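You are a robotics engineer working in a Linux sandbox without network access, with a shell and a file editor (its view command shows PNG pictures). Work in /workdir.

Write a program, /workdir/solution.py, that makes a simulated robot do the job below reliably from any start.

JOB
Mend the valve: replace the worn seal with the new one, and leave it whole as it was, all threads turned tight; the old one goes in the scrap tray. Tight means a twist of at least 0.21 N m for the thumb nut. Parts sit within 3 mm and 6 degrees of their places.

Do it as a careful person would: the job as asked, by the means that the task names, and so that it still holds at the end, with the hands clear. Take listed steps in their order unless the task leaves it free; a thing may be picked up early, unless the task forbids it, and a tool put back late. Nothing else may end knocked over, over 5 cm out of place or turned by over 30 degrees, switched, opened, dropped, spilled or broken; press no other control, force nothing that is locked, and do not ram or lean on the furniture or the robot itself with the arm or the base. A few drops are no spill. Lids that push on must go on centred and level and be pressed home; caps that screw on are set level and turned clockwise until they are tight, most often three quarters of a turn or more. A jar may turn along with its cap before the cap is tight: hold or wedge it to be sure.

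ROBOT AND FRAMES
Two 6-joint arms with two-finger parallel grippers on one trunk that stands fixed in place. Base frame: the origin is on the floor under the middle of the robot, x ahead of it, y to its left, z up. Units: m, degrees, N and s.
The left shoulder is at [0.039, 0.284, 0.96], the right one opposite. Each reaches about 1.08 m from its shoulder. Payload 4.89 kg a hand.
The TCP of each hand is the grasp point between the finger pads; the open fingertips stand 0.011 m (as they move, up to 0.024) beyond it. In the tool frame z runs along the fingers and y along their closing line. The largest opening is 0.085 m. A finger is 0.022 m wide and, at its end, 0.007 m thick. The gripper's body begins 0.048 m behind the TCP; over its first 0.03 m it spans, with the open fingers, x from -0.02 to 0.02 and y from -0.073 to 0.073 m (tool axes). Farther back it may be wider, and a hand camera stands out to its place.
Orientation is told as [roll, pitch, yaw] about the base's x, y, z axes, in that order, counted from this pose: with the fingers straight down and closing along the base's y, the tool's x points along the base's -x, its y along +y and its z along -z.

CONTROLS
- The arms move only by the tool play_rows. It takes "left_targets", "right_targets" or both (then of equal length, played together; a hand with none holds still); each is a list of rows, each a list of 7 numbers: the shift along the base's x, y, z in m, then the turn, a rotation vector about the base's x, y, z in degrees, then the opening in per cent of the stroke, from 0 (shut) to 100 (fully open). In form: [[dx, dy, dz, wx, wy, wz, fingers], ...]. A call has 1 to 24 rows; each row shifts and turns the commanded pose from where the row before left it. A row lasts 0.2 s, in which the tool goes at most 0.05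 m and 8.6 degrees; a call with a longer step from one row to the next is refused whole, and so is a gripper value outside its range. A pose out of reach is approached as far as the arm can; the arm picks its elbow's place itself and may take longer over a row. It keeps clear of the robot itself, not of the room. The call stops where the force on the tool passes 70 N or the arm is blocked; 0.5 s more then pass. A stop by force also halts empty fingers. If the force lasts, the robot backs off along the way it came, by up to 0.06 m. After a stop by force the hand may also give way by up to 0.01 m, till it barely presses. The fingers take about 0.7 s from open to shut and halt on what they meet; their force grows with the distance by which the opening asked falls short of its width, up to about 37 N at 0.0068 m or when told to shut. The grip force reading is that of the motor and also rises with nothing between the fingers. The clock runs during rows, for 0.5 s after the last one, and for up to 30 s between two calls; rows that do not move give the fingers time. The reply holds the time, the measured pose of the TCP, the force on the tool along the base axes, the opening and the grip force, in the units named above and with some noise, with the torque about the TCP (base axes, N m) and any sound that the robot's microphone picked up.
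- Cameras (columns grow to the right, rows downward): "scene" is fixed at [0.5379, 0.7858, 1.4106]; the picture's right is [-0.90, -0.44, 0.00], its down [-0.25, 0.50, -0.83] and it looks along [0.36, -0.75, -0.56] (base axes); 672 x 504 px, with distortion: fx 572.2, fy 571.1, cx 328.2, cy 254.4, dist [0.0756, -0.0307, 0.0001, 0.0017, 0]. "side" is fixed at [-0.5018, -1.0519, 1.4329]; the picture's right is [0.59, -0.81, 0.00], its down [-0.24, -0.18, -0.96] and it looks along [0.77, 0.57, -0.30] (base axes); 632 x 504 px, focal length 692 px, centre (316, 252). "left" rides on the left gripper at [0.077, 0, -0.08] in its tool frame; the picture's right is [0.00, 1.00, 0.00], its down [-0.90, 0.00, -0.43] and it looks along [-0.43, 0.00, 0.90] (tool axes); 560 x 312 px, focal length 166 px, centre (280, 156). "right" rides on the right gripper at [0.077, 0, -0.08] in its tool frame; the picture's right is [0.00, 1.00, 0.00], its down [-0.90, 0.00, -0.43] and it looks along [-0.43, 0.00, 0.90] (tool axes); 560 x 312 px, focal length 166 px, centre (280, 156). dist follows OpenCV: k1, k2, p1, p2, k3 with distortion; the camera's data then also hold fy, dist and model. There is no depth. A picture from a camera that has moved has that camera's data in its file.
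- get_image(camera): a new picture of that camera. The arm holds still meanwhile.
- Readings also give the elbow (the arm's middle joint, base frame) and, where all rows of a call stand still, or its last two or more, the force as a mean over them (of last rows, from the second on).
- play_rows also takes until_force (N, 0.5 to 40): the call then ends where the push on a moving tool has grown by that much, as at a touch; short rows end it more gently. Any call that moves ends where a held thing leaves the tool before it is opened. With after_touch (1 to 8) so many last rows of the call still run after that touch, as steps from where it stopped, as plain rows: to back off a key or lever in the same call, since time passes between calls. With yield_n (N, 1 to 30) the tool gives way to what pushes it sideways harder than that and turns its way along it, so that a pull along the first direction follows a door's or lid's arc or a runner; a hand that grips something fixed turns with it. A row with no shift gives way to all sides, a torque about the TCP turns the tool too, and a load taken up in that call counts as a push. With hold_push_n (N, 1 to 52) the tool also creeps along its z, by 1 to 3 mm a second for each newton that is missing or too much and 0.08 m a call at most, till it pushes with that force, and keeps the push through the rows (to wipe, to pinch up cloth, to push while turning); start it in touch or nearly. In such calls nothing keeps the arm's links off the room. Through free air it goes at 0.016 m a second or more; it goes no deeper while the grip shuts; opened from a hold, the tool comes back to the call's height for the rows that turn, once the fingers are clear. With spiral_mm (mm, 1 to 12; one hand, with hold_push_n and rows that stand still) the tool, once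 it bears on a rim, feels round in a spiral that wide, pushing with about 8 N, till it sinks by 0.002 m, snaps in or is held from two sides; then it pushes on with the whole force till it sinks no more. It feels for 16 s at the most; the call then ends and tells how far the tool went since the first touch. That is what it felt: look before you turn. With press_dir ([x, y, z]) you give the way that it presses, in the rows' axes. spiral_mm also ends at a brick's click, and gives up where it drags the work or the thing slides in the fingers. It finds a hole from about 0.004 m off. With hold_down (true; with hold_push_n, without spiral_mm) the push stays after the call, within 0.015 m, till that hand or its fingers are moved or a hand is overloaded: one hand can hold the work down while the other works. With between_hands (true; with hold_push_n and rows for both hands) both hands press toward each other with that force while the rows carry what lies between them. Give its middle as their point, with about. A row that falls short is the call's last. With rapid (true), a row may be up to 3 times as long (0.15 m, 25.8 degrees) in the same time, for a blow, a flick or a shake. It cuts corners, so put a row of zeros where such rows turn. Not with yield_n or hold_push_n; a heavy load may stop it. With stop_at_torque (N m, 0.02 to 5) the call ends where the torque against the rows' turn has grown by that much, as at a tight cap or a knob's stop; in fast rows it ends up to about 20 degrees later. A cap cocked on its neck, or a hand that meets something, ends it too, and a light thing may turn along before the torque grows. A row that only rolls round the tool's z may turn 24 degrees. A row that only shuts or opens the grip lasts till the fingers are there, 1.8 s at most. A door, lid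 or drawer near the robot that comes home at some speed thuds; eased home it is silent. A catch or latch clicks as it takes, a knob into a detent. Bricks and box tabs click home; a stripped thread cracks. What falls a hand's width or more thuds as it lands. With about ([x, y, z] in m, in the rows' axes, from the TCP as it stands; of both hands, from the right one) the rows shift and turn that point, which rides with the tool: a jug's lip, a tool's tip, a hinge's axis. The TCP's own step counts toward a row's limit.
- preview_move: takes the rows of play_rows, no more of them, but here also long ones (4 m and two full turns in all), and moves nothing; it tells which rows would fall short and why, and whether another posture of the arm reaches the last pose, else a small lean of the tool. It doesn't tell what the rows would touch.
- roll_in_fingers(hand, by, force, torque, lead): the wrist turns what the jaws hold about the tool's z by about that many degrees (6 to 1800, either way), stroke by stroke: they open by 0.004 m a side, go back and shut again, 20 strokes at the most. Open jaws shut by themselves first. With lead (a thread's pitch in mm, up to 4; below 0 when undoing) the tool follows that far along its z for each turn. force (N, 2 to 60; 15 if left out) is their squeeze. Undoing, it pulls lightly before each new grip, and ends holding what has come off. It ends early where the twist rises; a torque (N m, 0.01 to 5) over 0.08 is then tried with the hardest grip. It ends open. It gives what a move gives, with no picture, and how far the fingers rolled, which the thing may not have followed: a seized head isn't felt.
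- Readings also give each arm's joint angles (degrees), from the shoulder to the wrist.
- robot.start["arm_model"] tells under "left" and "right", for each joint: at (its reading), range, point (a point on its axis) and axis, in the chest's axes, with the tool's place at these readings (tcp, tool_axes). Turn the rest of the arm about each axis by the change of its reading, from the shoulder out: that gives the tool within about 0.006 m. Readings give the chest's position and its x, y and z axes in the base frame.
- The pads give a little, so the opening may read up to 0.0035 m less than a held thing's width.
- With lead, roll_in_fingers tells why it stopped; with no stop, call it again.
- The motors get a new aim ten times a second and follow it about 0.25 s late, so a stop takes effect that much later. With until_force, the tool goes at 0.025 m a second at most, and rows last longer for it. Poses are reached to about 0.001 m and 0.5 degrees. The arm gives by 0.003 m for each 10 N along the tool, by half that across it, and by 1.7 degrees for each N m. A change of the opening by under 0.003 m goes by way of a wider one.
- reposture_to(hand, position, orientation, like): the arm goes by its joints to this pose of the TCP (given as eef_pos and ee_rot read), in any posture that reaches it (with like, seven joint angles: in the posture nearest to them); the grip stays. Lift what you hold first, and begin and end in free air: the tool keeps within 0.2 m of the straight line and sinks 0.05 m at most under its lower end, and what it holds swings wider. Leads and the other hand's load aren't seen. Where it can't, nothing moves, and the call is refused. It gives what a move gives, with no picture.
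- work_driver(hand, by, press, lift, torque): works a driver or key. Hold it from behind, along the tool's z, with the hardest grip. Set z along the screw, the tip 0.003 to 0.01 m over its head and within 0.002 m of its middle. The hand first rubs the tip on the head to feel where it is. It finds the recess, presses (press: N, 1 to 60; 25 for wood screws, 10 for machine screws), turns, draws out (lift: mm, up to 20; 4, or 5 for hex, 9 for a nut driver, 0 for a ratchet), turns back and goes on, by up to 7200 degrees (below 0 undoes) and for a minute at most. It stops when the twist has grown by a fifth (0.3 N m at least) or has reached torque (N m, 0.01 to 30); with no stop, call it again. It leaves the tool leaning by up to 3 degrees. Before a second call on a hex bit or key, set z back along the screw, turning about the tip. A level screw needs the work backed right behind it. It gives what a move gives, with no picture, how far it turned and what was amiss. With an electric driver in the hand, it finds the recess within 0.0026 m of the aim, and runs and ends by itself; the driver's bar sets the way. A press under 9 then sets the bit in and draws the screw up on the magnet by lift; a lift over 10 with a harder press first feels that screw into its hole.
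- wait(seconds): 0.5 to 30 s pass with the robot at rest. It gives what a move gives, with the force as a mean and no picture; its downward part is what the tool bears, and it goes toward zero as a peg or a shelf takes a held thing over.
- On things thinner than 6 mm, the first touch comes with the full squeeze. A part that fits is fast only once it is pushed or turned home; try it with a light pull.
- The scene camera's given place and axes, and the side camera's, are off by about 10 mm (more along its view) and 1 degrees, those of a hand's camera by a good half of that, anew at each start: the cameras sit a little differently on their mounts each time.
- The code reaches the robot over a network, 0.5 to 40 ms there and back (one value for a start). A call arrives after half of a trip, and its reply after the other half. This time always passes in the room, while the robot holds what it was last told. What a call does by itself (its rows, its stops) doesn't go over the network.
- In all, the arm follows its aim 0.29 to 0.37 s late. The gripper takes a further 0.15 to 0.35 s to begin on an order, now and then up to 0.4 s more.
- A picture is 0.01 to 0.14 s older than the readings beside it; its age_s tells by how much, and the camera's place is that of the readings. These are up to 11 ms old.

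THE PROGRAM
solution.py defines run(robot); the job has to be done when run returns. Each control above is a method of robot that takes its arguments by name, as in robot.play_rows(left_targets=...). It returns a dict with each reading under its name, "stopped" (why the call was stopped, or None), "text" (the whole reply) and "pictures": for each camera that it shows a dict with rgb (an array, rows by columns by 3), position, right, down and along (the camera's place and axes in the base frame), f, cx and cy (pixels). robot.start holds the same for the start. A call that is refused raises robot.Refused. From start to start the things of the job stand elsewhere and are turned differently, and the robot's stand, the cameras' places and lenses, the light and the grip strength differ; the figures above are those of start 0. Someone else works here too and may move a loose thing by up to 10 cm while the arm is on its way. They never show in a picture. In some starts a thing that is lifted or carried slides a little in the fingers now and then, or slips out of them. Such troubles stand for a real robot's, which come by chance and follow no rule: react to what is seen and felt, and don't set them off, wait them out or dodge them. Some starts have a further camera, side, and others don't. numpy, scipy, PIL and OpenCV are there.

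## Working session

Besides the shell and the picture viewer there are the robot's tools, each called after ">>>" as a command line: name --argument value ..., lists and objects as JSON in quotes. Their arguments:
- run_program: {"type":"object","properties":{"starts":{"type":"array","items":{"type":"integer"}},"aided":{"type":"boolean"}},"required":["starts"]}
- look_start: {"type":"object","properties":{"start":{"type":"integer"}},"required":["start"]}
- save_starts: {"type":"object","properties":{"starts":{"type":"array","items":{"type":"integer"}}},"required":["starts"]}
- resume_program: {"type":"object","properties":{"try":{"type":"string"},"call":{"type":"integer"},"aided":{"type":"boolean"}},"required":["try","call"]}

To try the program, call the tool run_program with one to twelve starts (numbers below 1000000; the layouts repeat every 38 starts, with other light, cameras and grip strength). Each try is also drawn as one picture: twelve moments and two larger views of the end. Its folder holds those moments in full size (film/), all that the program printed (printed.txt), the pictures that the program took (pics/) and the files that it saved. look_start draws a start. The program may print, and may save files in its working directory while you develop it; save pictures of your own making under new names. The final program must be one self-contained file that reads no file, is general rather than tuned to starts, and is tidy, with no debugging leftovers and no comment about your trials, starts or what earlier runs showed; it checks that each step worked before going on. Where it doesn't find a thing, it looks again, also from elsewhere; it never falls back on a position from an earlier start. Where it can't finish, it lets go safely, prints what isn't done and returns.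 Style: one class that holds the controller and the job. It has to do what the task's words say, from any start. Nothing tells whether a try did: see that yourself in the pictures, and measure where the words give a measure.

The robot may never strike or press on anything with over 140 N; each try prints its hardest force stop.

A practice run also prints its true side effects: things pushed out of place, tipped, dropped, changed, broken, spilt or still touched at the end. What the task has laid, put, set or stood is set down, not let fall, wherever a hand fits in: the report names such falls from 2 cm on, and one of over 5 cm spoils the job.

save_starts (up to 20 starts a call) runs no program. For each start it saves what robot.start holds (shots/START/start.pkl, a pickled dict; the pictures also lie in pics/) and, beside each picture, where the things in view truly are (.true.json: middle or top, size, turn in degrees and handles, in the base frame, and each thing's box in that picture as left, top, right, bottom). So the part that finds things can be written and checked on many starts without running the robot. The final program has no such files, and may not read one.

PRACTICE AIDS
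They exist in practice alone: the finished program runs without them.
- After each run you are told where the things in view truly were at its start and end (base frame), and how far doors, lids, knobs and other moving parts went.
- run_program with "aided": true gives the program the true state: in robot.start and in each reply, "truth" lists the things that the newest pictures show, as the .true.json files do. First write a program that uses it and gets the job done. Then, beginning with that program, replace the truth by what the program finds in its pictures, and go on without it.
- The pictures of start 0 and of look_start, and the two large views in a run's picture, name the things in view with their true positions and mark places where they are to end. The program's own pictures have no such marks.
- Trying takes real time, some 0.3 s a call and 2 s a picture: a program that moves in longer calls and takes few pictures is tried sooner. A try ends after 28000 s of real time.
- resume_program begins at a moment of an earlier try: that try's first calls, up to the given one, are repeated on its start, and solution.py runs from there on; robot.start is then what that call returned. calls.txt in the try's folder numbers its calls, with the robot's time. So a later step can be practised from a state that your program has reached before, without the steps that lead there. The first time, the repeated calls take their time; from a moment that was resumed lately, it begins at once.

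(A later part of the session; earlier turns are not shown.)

```bash
cd /workdir && cat build.sh && cat dev/vision.py
```

```text
#!/bin/bash
cd /workdir
if [ "$1" = final ]; then cat dev/vision.py dev/control.py > solution.py; else cat dev/vision.py dev/control.py dev/hooks.py > solution.py; fi
python -m py_compile solution.py && wc -l solution.py
"""Replace the seal of a multiport valve with a two-armed robot.

The hand cameras are first calibrated on the closed valve. Every part is then found by its colour,
measured by fitting its edges, and measured once more in the fingers before it is fitted by touch.
Lengths are in m, angles in degrees, and poses are 4 x 4 matrices in the robot's base frame.
"""
import cv2
import numpy as np
from scipy.spatial.transform import Rotation


# ---------------------------------------------------------------- poses

def pose(x=0.0, y=0.0, z=0.0, yaw=0.0, pitch=0.0):
    """A shift, a turn about z and a turn about the turned y."""
    result = np.eye(4)
    result[:3, :3] = Rotation.from_euler('yz', [pitch, yaw], degrees=True).as_matrix()
    result[:3, 3] = x, y, z
    return result


def twist(step):
    """The pose made of a shift and a rotation vector."""
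    result = np.eye(4)
    result[:3, :3] = Rotation.from_rotvec(step[3:], degrees=True).as_matrix()
    result[:3, 3] = step[:3]
    return result


def apply(frame, points):
    return points @ frame[:3, :3].T + frame[:3, 3]


def raised(frame, height):
    return pose(z=height) @ frame


def level(frame, yaw):
    return pose(*frame[:3, 3], yaw)


def distance(first, second):
    return np.linalg.norm((first - second)[:3, 3])


def other(side):
    return 'left' if side == 'right' else 'right'


def yaw_of(frame):
    return np.degrees(np.arctan2(-frame[0, 1], frame[1, 1]))


def lean_of(frame):
    return np.degrees(np.arccos(np.clip(frame[2, 2], -1, 1)))


def wrap(angle, period=360.0):
    return (angle + period / 2) % period - period / 2


# ---------------------------------------------------------------- shapes

def circle(radius, z, x=0.0, y=0.0):
    """Edge points and their tangents, as rows of six numbers."""
    angle = np.linspace(0, 2 * np.pi, int(np.clip(radius * 2000, 12, 110)), endpoint=False)
    cos, sin = np.cos(angle), np.sin(angle)
    return np.column_stack([x + radius * cos, y + radius * sin, z + 0 * cos, -sin, cos, 0 * cos])


def line(start, end):
    start, end = np.array(start, float), np.array(end, float)
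    length = np.linalg.norm(end - start)
    count = max(4, int(length / 0.003))
    points = start + np.outer((np.arange(count) + 0.5) / count, end - start)
    return np.hstack([points, np.tile((end - start) / length, (count, 1))])


def rectangle(x0, x1, y0, y1, z):
    corners = [(x0, y0, z), (x1, y0, z), (x1, y1, z), (x0, y1, z)]
    return np.vstack([line(corners[i - 1], corners[i]) for i in range(4)])


def moved(edges, frame):
    return np.hstack([apply(frame, edges[:, :3]), edges[:, 3:] @ frame[:3, :3].T])


def cylinder(radius, z0, z1, x=0.0, y=0.0):
    """A solid: whether it is round, its lowest corner and its highest corner."""
    return True, np.array([x - radius, y - radius, z0]), np.array([x + radius, y + radius, z1])


def block(x0, x1, y0, y1, z0, z1):
    return False, np.array([x0, y0, z0]), np.array([x1, y1, z1])


def hidden(solids, eye, points):
    """Which of the points lie behind one of the solids, seen from the eye."""
    rays = points - eye
    rays[np.abs(rays) < 1e-9] = 1e-9
    result = np.zeros(len(points), bool)
    for is_round, low, high in solids:
        low, high = low + 0.0003, high - 0.0003
        first, second = (low - eye) / rays, (high - eye) / rays
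        enter, leave = np.minimum(first, second).max(1), np.maximum(first, second).min(1)
        if is_round:
            offset, flat = eye[:2] - (low + high)[:2] / 2, rays[:, :2]
            a, b = (flat ** 2).sum(1), flat @ offset
            root = np.sqrt(np.maximum(b ** 2 - a * (offset @ offset - (high[0] - low[0]) ** 2 / 4), 0))
            enter, leave = np.maximum(enter, (-b - root) / a), np.minimum(leave, (-b + root) / a)
        result |= (enter < leave) & (enter < 1) & (leave > 0)
    return result


def fingertip(opening):
    """How far the fingertips stand beyond the TCP."""
    return 0.024 - 0.013 * (opening / 0.085) ** 2.3


def gripper_solids(opening):
    """The gripper, a little oversize, in the hand's frame: z up along the fingers, x away from the camera."""
    tip, gap = -fingertip(opening), opening / 2
    solids = [block(-0.03, 0.03, -0.08, 0.08, 0.046, 0.07)]
    for side in (1, -1):
        solids.append(block(-0.0125, 0.0125, *sorted([side * (gap - 0.0012), side * (gap + 0.011)]), tip - 0.0015, 0.05))
        solids.append(block(-0.016, 0.016, *sorted([side * (gap + 0.003), side * (gap + 0.022)]), tip + 0.026, 0.05))
        solids.append(block(-0.021, 0.021, *sorted([side * gap, side * (gap + 0.045)]), tip + 0.042, 0.06))
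    return solids


STUD_OFFSET = 0.08
STUDS = (-STUD_OFFSET, STUD_OFFSET)
SPOKE = np.vstack([line((side, 0.015, 0.005), (side, 0.042, 0.005)) for side in (-0.0025, 0.0025)])

# A part's frame is at its foot, on the valve's axis, with y along the two studs. Its `top` is the height of
# its main upper face, `footprint` tells which points of that plane it covers, and it repeats after `period`.
NUT = dict(
    colour='yellow', top=0.017, period=0, radius=0.0145, rest=pose(),
    footprint=lambda x, y: np.hypot(x, y) < 0.0145,
    solids=[cylinder(0.0143, 0, 0.017)],
    edges=np.vstack([circle(0.0142, 0.017), circle(0.0033, 0.017), circle(0.0142, 0.001)]))
COVER = dict(
    colour='blue', top=0.009, period=180, radius=0.094, rest=pose(),
    footprint=lambda x, y: (np.hypot(x, y) < 0.068) | (np.hypot(x, abs(y) - STUD_OFFSET) < 0.0135),
    solids=[cylinder(0.068, 0, 0.009), cylinder(0.02, 0, 0.029)] + [cylinder(0.0135, 0, 0.009, y=y) for y in STUDS],
    edges=np.vstack([circle(0.068, 0.009), circle(0.02, 0.029), circle(0.0097, 0.029)]
                    + [circle(radius, 0.009, y=y) for y in STUDS for radius in (0.0135, 0.0037)]))
ROTOR = dict(
    colour='grey', top=0.019, period=0, radius=0.052, rest=pose(),
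    footprint=lambda x, y: np.hypot(x, y) < 0.052,
    solids=[cylinder(0.0083, 0, 0.058), block(-0.0055, 0.0055, -0.0055, 0.0055, 0, 0.074)],
    edges=np.vstack([circle(0.052, 0.019), circle(0.0083, 0.058), rectangle(-0.0055, 0.0055, -0.0055, 0.0055, 0.074)]))
NEW_SEAL = dict(
    colour='red', top=0.005, period=60, radius=0.053, rest=pose(),
    footprint=lambda x, y: (np.hypot(x, y) < 0.053) & (
        (abs(np.hypot(x, y) - 0.028) > 0.017) | (np.hypot(x, y) * abs(np.sin(3 * np.arctan2(x, y))) < 0.009)),
    solids=[cylinder(0.011, 0, 0.02)],
    edges=np.vstack([circle(0.053, 0.005), circle(0.045, 0.005), circle(0.011, 0.02)]
                    + [moved(SPOKE, pose(yaw=yaw)) for yaw in range(0, 360, 60)]))
WORN_SEAL = dict(NEW_SEAL, colour='grey')
HANDLE = dict(
    colour='grey', top=0.022, period=360, radius=0.086, rest=pose(z=0.0015, pitch=-6.3),
    footprint=lambda x, y: (np.maximum(abs(x), abs(y)) < 0.014) | ((abs(y) < 0.007) & (x > -0.086) & (x < 0.029)),
    solids=[block(-0.0137, 0.0137, -0.0137, 0.0137, 0, 0.0263), block(-0.0846, 0, -0.0084, 0.0084, 0.012, 0.0222)],
    edges=np.vstack([rectangle(-0.0137, 0.0137, -0.0137, 0.0137, 0.0263), line((0.029, -0.003, 0.0204), (0.029, 0.003, 0.0204))]
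                    + [rectangle(-0.0846, 0, -0.0084, 0.0084, z) for z in (0.012, 0.0222)]))
TRAY = dict(
    colour='yellow', top=0.015, period=90, radius=0.106, rest=pose(),
    footprint=lambda x, y: np.maximum(abs(x), abs(y)) < 0.075,
    solids=[],
    edges=rectangle(-0.075, 0.075, -0.075, 0.075, 0.025))
CLOSED_VALVE = dict(
    COVER,
    footprint=lambda x, y: np.hypot(x, y) < 0.068, period=0,
    solids=[cylinder(0.068, 0, 0.009), block(-0.016, 0.031, -0.016, 0.016, 0, 0.061),
            block(-0.089, 0, -0.011, 0.011, 0.038, 0.058)] + [cylinder(0.0143, 0, 0.026, y=y) for y in STUDS],
    edges=np.vstack([circle(0.068, 0.009)] + [circle(radius, 0.026, y=y) for y in STUDS for radius in (0.0142, 0.0033)]))


# ---------------------------------------------------------------- pictures

def likeness(log):
    """For each colour, how much each pixel has it, from 0 to 1. Grey is what is cooler than the wooden table."""
    red, green, blue = np.moveaxis(log, -1, 0)
    cool = blue - red - np.percentile(blue - red, 25)
    values = dict(blue=(blue - red - 0.1) / 0.25,
                  red=(red - green - np.maximum(green - blue, 0) - 0.12) / 0.25,
                  yellow=(2 * green - red - blue - 0.12) / 0.22,
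                  grey=np.minimum((cool - 0.08) / 0.16, (0.85 - cool) / 0.15))
    return {colour: np.clip(value, 0, 1).astype(np.float32) for colour, value in values.items()}


def camera_of(picture):
    camera = pose(*picture['position'])
    camera[:3, :3] = Rotation.from_matrix(np.column_stack([picture['right'], picture['down'], picture['along']])).as_matrix()
    return camera


def make_view(picture, camera, hand=None, opening=None):
    """A picture made ready for measuring; hand is the pose of the hand that carries its camera."""
    rgb = picture['rgb']
    matrix = np.array([[picture['f'], 0, picture['cx'] - 0.5], [0, picture.get('fy', picture['f']), picture['cy'] - 0.5], [0, 0, 1]])
    if picture.get('dist') is not None:
        rgb = cv2.undistort(rgb, matrix, np.array(picture['dist'], float))
    light = rgb.astype(np.float32) + 12
    return dict(likeness=likeness(np.log(light)), tone=np.sqrt(light), matrix=matrix, camera=camera,
                hand=hand, gripper=[] if hand is None else gripper_solids(opening))


def project(view, points, camera=None):
    local = apply(np.linalg.inv(view['camera'] if camera is None else camera), points)
    return (local @ view['matrix'].T)[:, :2] / np.maximum(local[:, 2:], 1e-3)


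def in_sight(view, points):
    """Which points fall in the picture and clear of the gripper."""
    height, width = view['tone'].shape[:2]
    pixels = project(view, points)
    result = ((pixels > 3) & (pixels < [width - 4, height - 4])).all(1)
    if view['gripper']:
        to_hand = np.linalg.inv(view['hand'])
        result[result] = ~hidden(view['gripper'], apply(to_hand, view['camera'][:3, 3]), apply(to_hand, points[result]))
    return result


def sample(image, pixels):
    pixels = pixels.astype(np.float32)
    return cv2.remap(image, pixels[..., 0], pixels[..., 1], cv2.INTER_CUBIC, borderMode=cv2.BORDER_REPLICATE)


def candidates(views, part, around, span, foot, count=3):
    """Poses of an upright part with its foot at a given height, within span of a point: (score, pose), best first."""
    cell = max(part['radius'] / 40, span / 170, 0.0008)
    margin = 0.012 + 2 * cell
    half = int((part['radius'] + margin) / cell)
    axis = np.arange(-int(span / cell) - half, int(span / cell) + half + 1) * cell
    x, y = np.meshgrid(around[0] + axis, around[1] + axis, indexing='ij')
    points = np.column_stack([x.ravel(), y.ravel(), np.full(x.size, foot + part['top'])])
    seen, like = np.zeros((2, *x.shape), np.float32)
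    for view in views:
        weight = in_sight(view, points).reshape(x.shape) / len(views)
        seen += weight
        like += weight * sample(view['likeness'][part['colour']], project(view, points).reshape(*x.shape, 2))
    u, v = np.meshgrid(*[np.arange(-half, half + 1) * cell] * 2, indexing='ij')
    yaws = np.arange(0, max(part['period'], 1), 6.0) - part['period'] / 2
    scores = []
    for yaw in np.radians(yaws):
        inside = part['footprint'](u * np.cos(yaw) + v * np.sin(yaw), v * np.cos(yaw) - u * np.sin(yaw))
        away = cv2.distanceTransform((~inside).astype(np.uint8), cv2.DIST_L2, 3) * cell
        means = []
        for mask in (inside, (away > 0) & (away < margin)):
            kernel = (mask / mask.sum()).astype(np.float32)
            share = cv2.matchTemplate(seen, kernel, cv2.TM_CCORR)
            means.append(cv2.matchTemplate(like, kernel, cv2.TM_CCORR) / np.maximum(share, 0.6))
        scores.append(means[0] - means[1])
    best, turn = np.max(scores, 0), np.argmax(scores, 0)
    result = []
    for _ in range(count):
        i, j = np.unravel_index(best.argmax(), best.shape)
        if best[i, j] < 0.2:
            break
        result.append((best[i, j], pose(x[i + half, j + half], y[i + half, j + half], foot, yaws[turn[i, j]])))
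        cv2.circle(best, (int(j), int(i)), half // 2, 0, -1)
    return result


def colour_share(view, part, place):
    """How much of a part's upper face, where it is in sight, has the part's colour."""
    x, y = np.meshgrid(*[np.linspace(-part['radius'], part['radius'], 50)] * 2)
    inside = part['footprint'](x, y)
    points = apply(place, np.column_stack([x[inside], y[inside], np.full(inside.sum(), part['top'])]))
    points = points[in_sight(view, points)]
    if len(points) < 0.25 * inside.sum():
        return 0.0
    return sample(view['likeness'][part['colour']], project(view, points)[None]).mean()


def match_edges(view, part, place, camera, reach):
    """For each visible edge point: its index, the picture's edge within reach (pixels), its normal and strength."""
    edges = moved(part['edges'], place)
    eye = apply(np.linalg.inv(place), camera[:3, 3])
    visible = in_sight(dict(view, camera=camera), edges[:, :3]) & ~hidden(part['solids'], eye, part['edges'][:, :3])
    index = np.flatnonzero(visible)
    if not len(index):
        return index, np.zeros((0, 2)), np.zeros((0, 2)), np.zeros(0)
    pixels = project(view, edges[index, :3], camera)
    tangent = project(view, edges[index, :3] + 1e-4 * edges[index, 3:], camera) - pixels
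    tangent /= np.linalg.norm(tangent, axis=1, keepdims=True) + 1e-12
    normal = tangent[:, ::-1] * [1, -1]
    offsets = np.arange(-reach - 1, reach + 1.01, 0.25)
    across = pixels[:, None] + offsets[None, :, None] * normal[:, None]
    profile = np.median([sample(view['tone'], across + shift * tangent[:, None]) for shift in (-1, 0, 1)], axis=0)
    slope = np.linalg.norm(profile[:, 6:] - profile[:, :-6], axis=2)
    left, middle, right = slope[:, :-2], slope[:, 1:-1], slope[:, 2:]
    offsets = offsets[4:-4]
    merit = np.sqrt(middle) * (middle >= left) * (middle >= right) * np.exp(-(offsets / reach) ** 2)
    rows, peak = np.arange(len(index)), merit.argmax(1)
    left, middle, right = left[rows, peak], middle[rows, peak], right[rows, peak]
    shift = offsets[peak] + 0.125 * np.clip((right - left) / np.maximum(2 * middle - left - right, 1e-6), -1, 1)
    return index, pixels + shift[:, None] * normal, normal, middle * (merit[rows, peak] > 0)


def fit(views, part, start, spread, frame=None, mount_spread=(0,) * 6, reaches=(6, 4, 2.5, 1.5, 1.5)):
    """Fit a part's pose, and the cameras' common mounting error, to the edges in the views.

    The spreads tell how far each may shift and turn, the part's in the axes of frame. Returns the pose,
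    the mounting error and the share of the visible edges that the pictures bear out.
    """
    frame = start if frame is None else frame
    local = np.linalg.inv(frame) @ start
    scale = np.array([*spread, *mount_spread], float)
    free = np.flatnonzero(scale)

    def state(values):
        steps = np.zeros(12)
        steps[free] = values * scale[free]
        return frame @ twist(steps[:6]) @ local, twist(steps[6:])

    def misses(values):
        place, mount = state(values)
        return np.concatenate([
            ((project(view, apply(place, part['edges'][index, :3]), view['camera'] @ mount) - target) * normal).sum(1)
            for view, (index, target, normal, _) in zip(views, matches)])

    values = np.zeros(len(free))
    for reach in reaches:
        place, mount = state(values)
        matches = [match_edges(view, part, place, view['camera'] @ mount, reach) for view in views]
        trust = np.clip(np.concatenate([match[3] for match in matches]) / 1.5, 0, 1) ** 2
        for _ in range(4):
            miss = misses(values)
            slopes = np.column_stack([(misses(values + 1e-3 * unit) - miss) / 1e-3 for unit in np.eye(len(free))])
            weighted = slopes.T * trust / (1 + (miss / (0.25 * reach)) ** 2)
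            values = values - np.linalg.solve(weighted @ slopes + np.eye(len(free)), weighted @ miss + values)
    support = np.sum(np.minimum(4 * trust, 1) * np.exp(-(misses(values) / 0.8) ** 2)) / max(len(trust), 0.3 * len(part['edges']))
    return *state(values), support
```

```bash
cd /workdir && sed -n 1,330p dev/control.py
```

```text
# ---------------------------------------------------------------- the job

STROKE = 0.085                  # the gripper's full opening
SHOULDER = {'left': (0.039, 0.284), 'right': (0.039, -0.284)}
REST = {'left': pose(0.5, 0.45, 1.15), 'right': pose(0.5, -0.45, 1.15)}
TRIES = 5
HOVER = 0.075                   # the hand looks at a part from this far over its grip

# Places are told in the valve's frame: its origin is in the middle of the rim, and x points away from the robot.
TABLE = -0.1
TRAY_FLOOR = 0.004              # over the table
AISLE = 0.05                    # hands travel on the near side of this x, clear of the instruction card
CALIBRATION_VIEWS = [pose(z=0.2), pose(z=0.125, yaw=80), pose(0.06, z=0.12), pose(z=0.125, yaw=-80), pose(z=0.13, pitch=-28)]

PITCH = 0.001                   # of the studs' thread
THREAD = 0.0062                 # a nut rises this far before it is free
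SWING = 280                     # the wrist's turn in one stroke
TIGHT, TIGHT_ENOUGH = 0.31, 0.25    # N m: the twist aimed at, and the least accepted when the fingers slip first

# home: the part's place in the valve; entry: how far above it the part first meets another;
# width: across the grip; tips: the fingertips' height over its foot; gape: the opening (%) to come and go with.
ITEMS = {
    'handle': dict(part=HANDLE, home=pose(z=0.0333, pitch=-2), entry=0.019, width=0.028, tips=0.003, gape=55),
    'left nut': dict(part=NUT, home=pose(y=STUD_OFFSET, z=0.009), entry=0.014, width=0.028, tips=0.004, gape=55),
    'right nut': dict(part=NUT, home=pose(y=-STUD_OFFSET, z=0.009), entry=0.014, width=0.028, tips=0.004, gape=55),
    'cover': dict(part=COVER, home=pose(), entry=0.052, width=0.04, tips=0.0135, gape=72),
    'rotor': dict(part=ROTOR, home=pose(z=-0.023), entry=0.023, width=0.011, tips=0.06, gape=42),
    'worn seal': dict(part=WORN_SEAL, home=pose(z=-0.028), entry=0.028, width=0.022, tips=0.0065, gape=50),
    'new seal': dict(part=NEW_SEAL, home=pose(z=-0.028), entry=0.028, width=0.022, tips=0.0065, gape=50)}
# Where the parts wait on the table: x, and the distance sideways, on the tray's side.
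PARKING = {'handle': (-0.03, 0.29), 'left nut': (0.04, 0.185), 'right nut': (-0.04, 0.185),
           'cover': (0.0, 0.47), 'rotor': (0.07, 0.29), 'worn seal': (0.1, 0.58), 'new seal': (0.0, -0.3)}


class ValveMender:
    """Moves the arms, looks through their cameras and does the job. A step that fails raises RuntimeError."""

    def __init__(self, robot):
        self.robot = robot
        self.reading = robot.start
        self.fingers = {side: 100 for side in REST}
        self.mount = {side: np.linalg.inv(self.hand(side)) @ camera_of(robot.start['pictures'][side]) for side in REST}
        self.first_views = [make_view(picture, camera_of(picture), *((self.hand(name), STROKE) if name in REST else ()))
                            for name, picture in robot.start['pictures'].items() if name != 'side']
        self.valve = {}         # the valve's pose, as each hand measures it
        self.items = {name: dict(item, name=name, place=None, held=None) for name, item in ITEMS.items()}
        self.tray = None
        self.side = 'left'      # the hand at work

    # ------------------------------------------------------------ arms

    def hand(self, side=None):
        side = side or self.side
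        result = pose(*self.reading[side + '_eef_pos'])
        result[:3, :3] = Rotation.from_euler('xyz', self.reading[side + '_ee_rot'], degrees=True).as_matrix()
        return result

    def opening(self):
        return self.reading[self.side + '_opening']

    def torque(self):
        """The twist that resists a clockwise turn of the hand."""
        return self.reading[self.side + '_torque'][2]

    def bearing(self, frame):
        """The direction from the shoulder to a pose, which is the middle of the wrist's range of yaw there."""
        x, y = frame[:2, 3] - SHOULDER[self.side]
        return np.degrees(np.arctan2(y, x))

    def play(self, steps, **options):
        """Play rows of shifts and turns; returns why they were stopped, if they were."""
        rows = [[*map(float, step), self.fingers[self.side]] for step in steps]
        for first in range(0, len(rows), 24):
            self.reading = self.robot.play_rows(**{self.side + '_targets': rows[first:first + 24]}, **options)
            if self.reading['stopped']:
                break
        return self.reading['stopped']

    def way(self, start, end, step=0.04):
        """Rows along the straight line between two poses, with the wrist turning the way that it can."""
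        yaws = [self.bearing(frame) + wrap(yaw_of(frame) - self.bearing(frame)) for frame in (start, end)]
        leans = Rotation.from_matrix([(pose(yaw=-yaw) @ frame)[:3, :3] for yaw, frame in zip(yaws, (start, end))])
        lean = (leans[1] * leans[0].inv()).as_rotvec(degrees=True)
        shift, swing = end[:3, 3] - start[:3, 3], yaws[1] - yaws[0]
        count = int(max(np.linalg.norm(shift) / step, np.hypot(np.linalg.norm(lean), swing) / 7.5)) + 1
        turns = [Rotation.from_euler('z', yaws[0] + swing * share, degrees=True)
                 * Rotation.from_rotvec(lean * share, degrees=True) * leans[0] for share in np.linspace(0, 1, count + 1)]
        return [[*shift / count, *(after * before.inv()).as_rotvec(degrees=True)] for before, after in zip(turns, turns[1:])]

    def feel(self, target, force, step=0.003):
        """Go slowly toward a pose; tells whether the hand met something on the way."""
        return bool(self.play(self.way(self.hand(), target, step), until_force=force))

    def move(self, target, step=0.04):
        stopped = self.play(self.way(self.hand(), target, step))
        if stopped:
            raise RuntimeError(f'the {self.side} hand was stopped ({stopped})')

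    def settle(self, target):
        """Go to a pose, and correct what the arm leaves over."""
        for _ in range(3):
            error = np.linalg.inv(target) @ self.hand()
            if np.abs(error[:3, 3]).max() < 0.0007 and max(lean_of(error), abs(yaw_of(error))) < 0.8:
                return
            self.move(target)
        if distance(self.hand(), target) > 0.003:
            raise RuntimeError(f'the {self.side} hand does not get to its place')

    def travel(self, target, clearance=0.11):
        """Go up to a height over the valve's rim, along the aisle, and down to a pose."""
        valve, here = self.valve[self.side], self.hand()
        if np.linalg.norm((here - target)[:2, 3]) > 0.04:
            ends = [np.linalg.inv(valve) @ frame for frame in (here, target)]
            height = max(clearance, *(end[2, 3] for end in ends))
            in_aisle = abs(ends[0][1, 3] - ends[1][1, 3]) > 0.1
            for end, near in zip([ends[0], *ends, ends[1]], (False, in_aisle, in_aisle, False)):
                corner = end.copy()
                corner[0, 3], corner[2, 3] = min(end[0, 3], AISLE) if near else end[0, 3], height
                if distance(self.hand(), valve @ corner) > 0.01:
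                    self.move(valve @ corner)
        self.move(target)

    def grip(self, percent):
        self.fingers[self.side] = percent
        self.play([np.zeros(6)])

    def gape(self, percent):
        if self.fingers[self.side] != percent:
            self.grip(percent)

    def reaches(self, target):
        """Whether the hand gets to a pose with some reach to spare."""
        angle = np.radians(self.bearing(target))
        here, spare = self.hand(), 0.015 * np.array([np.cos(angle), np.sin(angle), 0])
        turn = Rotation.from_matrix(target[:3, :3] @ here[:3, :3].T).as_rotvec(degrees=True)
        row = [*map(float, [*(target[:3, 3] + spare - here[:3, 3]), *turn]), self.fingers[self.side]]
        return 'fall short' not in self.robot.preview_move(**{self.side + '_targets': [row]})['text']

    def withdraw(self):
        """Take the hand at work up and out of the way."""
        if distance(self.hand(), REST[self.side]) > 0.02:
            if self.side in self.valve:
                self.travel(self.valve[self.side] @ pose(y=self.local(self.hand())[1, 3], z=0.2))
            self.move(REST[self.side])

    def use(self, side):
        if side != self.side:
            self.withdraw()
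            self.side = side

    def local(self, frame):
        return np.linalg.inv(self.valve[self.side]) @ frame

    # ------------------------------------------------------------ seeing

    def look(self):
        picture = self.robot.get_image(camera=self.side)['pictures'][self.side]
        return make_view(picture, self.hand() @ self.mount[self.side], self.hand(), self.opening())

    def valve_in(self, view, around, yaws):
        """The closed valve's pose as one view shows it near a pose, or None."""
        found = [candidate for rise in np.arange(-0.06, 0.061, 0.015)
                 for candidate in candidates([view], CLOSED_VALVE, around[:3, 3], 0.1, around[2, 3] + rise, 1)]
        found.sort(key=lambda candidate: -candidate[0])
        fits = [fit([view], CLOSED_VALVE, place @ pose(yaw=yaw), (0.01, 0.01, 0.015, 0, 0, 6))
                for _, place in found[:4] for yaw in yaws]
        place, _, support = max(fits, key=lambda result: result[2], default=(None, None, 0))
        return place if support > 0.65 else None

    def find_valve(self):
        """Find the valve's blue cover in all cameras at once, then look at it from straight above."""
        views = list(self.first_views)
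        self.use('right')
        for viewpoint in (None, pose(0.65, -0.25, 1.25), pose(0.65, 0.1, 1.25)):
            if viewpoint is not None:
                self.move(viewpoint)
                views.append(self.look())
            found = [candidate for height in np.arange(0.6, 1.05, 0.02)
                     for candidate in candidates(views, CLOSED_VALVE, (0.7, 0), 0.4, height, 1)]
            if found:
                rough = max(found, key=lambda candidate: candidate[0])[1]
                self.move(raised(rough, 0.24))
                views.append(self.look())
                valve = self.valve_in(views[-1], rough, range(-80, 81, 10))
                if valve is not None:
                    self.valve = {side: valve for side in REST}
                    return
        raise RuntimeError('the valve is not to be seen')

    def calibrate(self):
        """Measure the valve's pose and the way the hand's camera really sits, from several sides."""
        valve, views, sightings = self.valve[self.side], [], []
        for viewpoint in CALIBRATION_VIEWS:
            self.travel(valve @ viewpoint)
            view = self.look()
            seen = self.valve_in(view, valve, [yaw_of(valve)])
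            if seen is not None:
                views.append(view)
                sightings.append(seen[:3, 3])
        if len(views) < 4:
            raise RuntimeError(f'the {self.side} camera does not show the valve clearly')
        equations = np.vstack([np.hstack([np.eye(3), -view['camera'][:3, :3]]) for view in views])
        centre, offset = np.split(np.linalg.lstsq(equations, np.concatenate(sightings), rcond=None)[0], 2)
        for view in views:
            view['camera'] = view['camera'] @ pose(*offset)
        valve, error, support = fit(views, CLOSED_VALVE, pose(*centre, yaw_of(valve)), (0.01, 0.01, 0.01, 0, 0, 5),
                                    mount_spread=(0.01, 0.01, 0.01, 1, 1, 1))
        if support < 0.6:
            raise RuntimeError(f'the views of the {self.side} camera disagree')
        self.valve[self.side], self.mount[self.side] = valve, self.mount[self.side] @ pose(*offset) @ error

    def recognise(self, view, part, guesses):
        """The part's pose, fitted from the guess that the view bears out best; None if it bears out none."""
        best, best_merit = None, 0
        for guess in guesses:
            place, _, support = fit([view], part, guess, (0.004, 0.004, 0.0015, 0.7, 0.7, 5))
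            share = colour_share(view, part, place)
            if support > 0.5 and share > 0.5 and support * share > best_merit:
                best, best_merit = place, support * share
        return best

    def on_table(self, view, part, span):
        """Guesses at where a part lies on the table, around the middle of a view."""
        table = self.valve[self.side][2, 3] + TABLE
        eye, axis = view['camera'][:3, 3], view['camera'][:3, 2]
        middle = eye + axis * (table - eye[2]) / axis[2]
        return [place @ part['rest'] for _, place in candidates([view], part, middle, span, table, 8)
                if np.linalg.norm(self.local(place)[:2, 3]) > 0.1]

    def survey(self):
        """Look over the table on each side, for the scrap tray and the new seal."""
        seal = self.items['new seal']
        for x, y, z in ((0.03, 0.33, 0.2), (-0.03, 0.45, 0.15), (0.03, 0.2, 0.15), (-0.05, 0.33, 0.3)):
            for side in (self.side, other(self.side)):
                if self.tray is None or seal['place'] is None:
                    self.use(side)
                    self.travel(self.valve[side] @ pose(x, y if side == 'left' else -y, z))
                    view = self.look()
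                    if self.tray is None:
                        self.tray = self.recognise(view, TRAY, self.on_table(view, TRAY, 0.35))
                    if seal['place'] is None:
                        seal['place'] = self.recognise(view, NEW_SEAL, self.on_table(view, NEW_SEAL, 0.3))
        if self.tray is None or seal['place'] is None:
            raise RuntimeError('the scrap tray or the new seal is not to be seen')
        for item in self.items.values():
            item['side'] = 'left' if self.local(seal['place'] if item is seal else self.tray)[1, 3] > 0 else 'right'
            if item is not seal:
                item['place'] = self.home(item)

    def find_tray(self):
        """Look at the tray anew from the aisle."""
        y = self.local(self.tray)[1, 3]
        for viewpoint in (pose(AISLE, y, 0.15), pose(AISLE, y - 0.08, 0.2), pose(AISLE, y + 0.08, 0.25)):
            self.travel(self.valve[self.side] @ viewpoint)
            view = self.look()
            tray = self.recognise(view, TRAY, [self.tray] + self.on_table(view, TRAY, 0.35))
            if tray is not None:
                self.tray = tray
                return
        raise RuntimeError('the scrap tray is not to be seen')

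    def home(self, item):
        return self.valve[item['side']] @ item['home']

    def parking(self, item):
        x, y = PARKING[item['name']]
        return self.valve[item['side']] @ pose(x, y * np.sign(self.local(self.tray)[1, 3]), TABLE) @ item['part']['rest']

    def spot(self, item, view):
        """Where a view shows an item: where it was last known to be, or else on the table or in the valve."""
        part = item['part']
        place = self.recognise(view, part, [item['place']])
        if place is None:
            twins = [twin['place'] for twin in self.items.values() if twin['part'] is part and twin is not item]
            guesses = self.on_table(view, part, 0.22) + [self.home(item)]
            place = self.recognise(view, part, [guess for guess in guesses if all(distance(guess, twin) > 0.015 for twin in twins)])
        if place is None:
            return None
        yaw = wrap(yaw_of(self.local(place)), part['period']) if part['period'] else 0
        place = place @ pose(yaw=yaw - yaw_of(self.local(place)))
        for support in (item['home'], pose(z=TABLE) @ part['rest']):     # standing on either, its height is known
            if abs(self.local(place)[2, 3] - support[2, 3]) < (0.0015 if part is NUT else 0.0035):
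                guess = self.valve[self.side] @ pose(*self.local(place)[:2, 3], 0, yaw) @ pose(z=support[2, 3], pitch=-lean_of(support))
                spread = (0.002, 0.002, 0, 0, 0, 2 if part['period'] else 0)
                return fit([view], part, guess, spread, frame=pose(*guess[:3, 3]), reaches=(3, 2, 1.5))[0]
        return place

    def find(self, item):
        """Look for an item from above its last known place, then from higher up and from other places."""
        valve, last = self.valve[self.side], self.local(item['place'])[:3, 3]
        outward = 1 if self.side == 'left' else -1
        x, y = min(last[0], AISLE), last[1]
        viewpoints = [(x, y, 0.12), (x - 0.06, y, 0.2), (x, y + 0.12, 0.14), (x, y - 0.12, 0.14)]
        viewpoints += [(0.03, outward * across, 0.2) for across in (-0.2, 0.0, 0.2, 0.4)]
        for index, viewpoint in enumerate(viewpoints):
            if index or np.linalg.norm((self.hand() - item['place'])[:2, 3]) > 0.06:
                self.travel(valve @ pose(*viewpoint))
            place = self.spot(item, self.look())
            if place is not None:
                item['place'] = place
                return place
        raise RuntimeError(f"the {item['name']} is not to be seen")

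    def measure_hold(self, item):
        """See how the item sits in the fingers now."""
        if self.opening() < 0.004:
            raise RuntimeError(f"the {item['name']} has slipped out of the fingers")
        view, part, hand = self.look(), item['part'], self.hand()
        pads = hand @ pose(z=-0.016)
        spread = (0.003, 0.0007, 0.003, 0.7, 4, 0.3 if part['period'] in (0, 360) else 4)
        slides = [pose()] + [pose(x, 0, z, 0, pitch) for x in (-0.005, 0, 0.005) for z in (0, -0.006) for pitch in (-12, 0, 12)]
        best, best_support = None, 0.45
        for slide in slides:
            place, _, support = fit([view], part, pads @ slide @ np.linalg.inv(pads) @ hand @ item['held'], spread, frame=pads)
            if support > best_support and colour_share(view, part, place) > 0.3:
                best, best_support = place, support + 0.03
            if best_support > 0.7:
                break
        if best is None:
            raise RuntimeError(f"the {item['name']} is not seen in the fingers")
        item['held'] = np.linalg.inv(hand) @ best

    # ------------------------------------------------------------ handling

    @staticmethod
    def grasp(item, tilt=0):
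        """The hand's pose in the item's frame, with the fingers leaning away from the robot by tilt."""
        sin, cos = np.sin(np.radians(tilt)), np.cos(np.radians(tilt))
```

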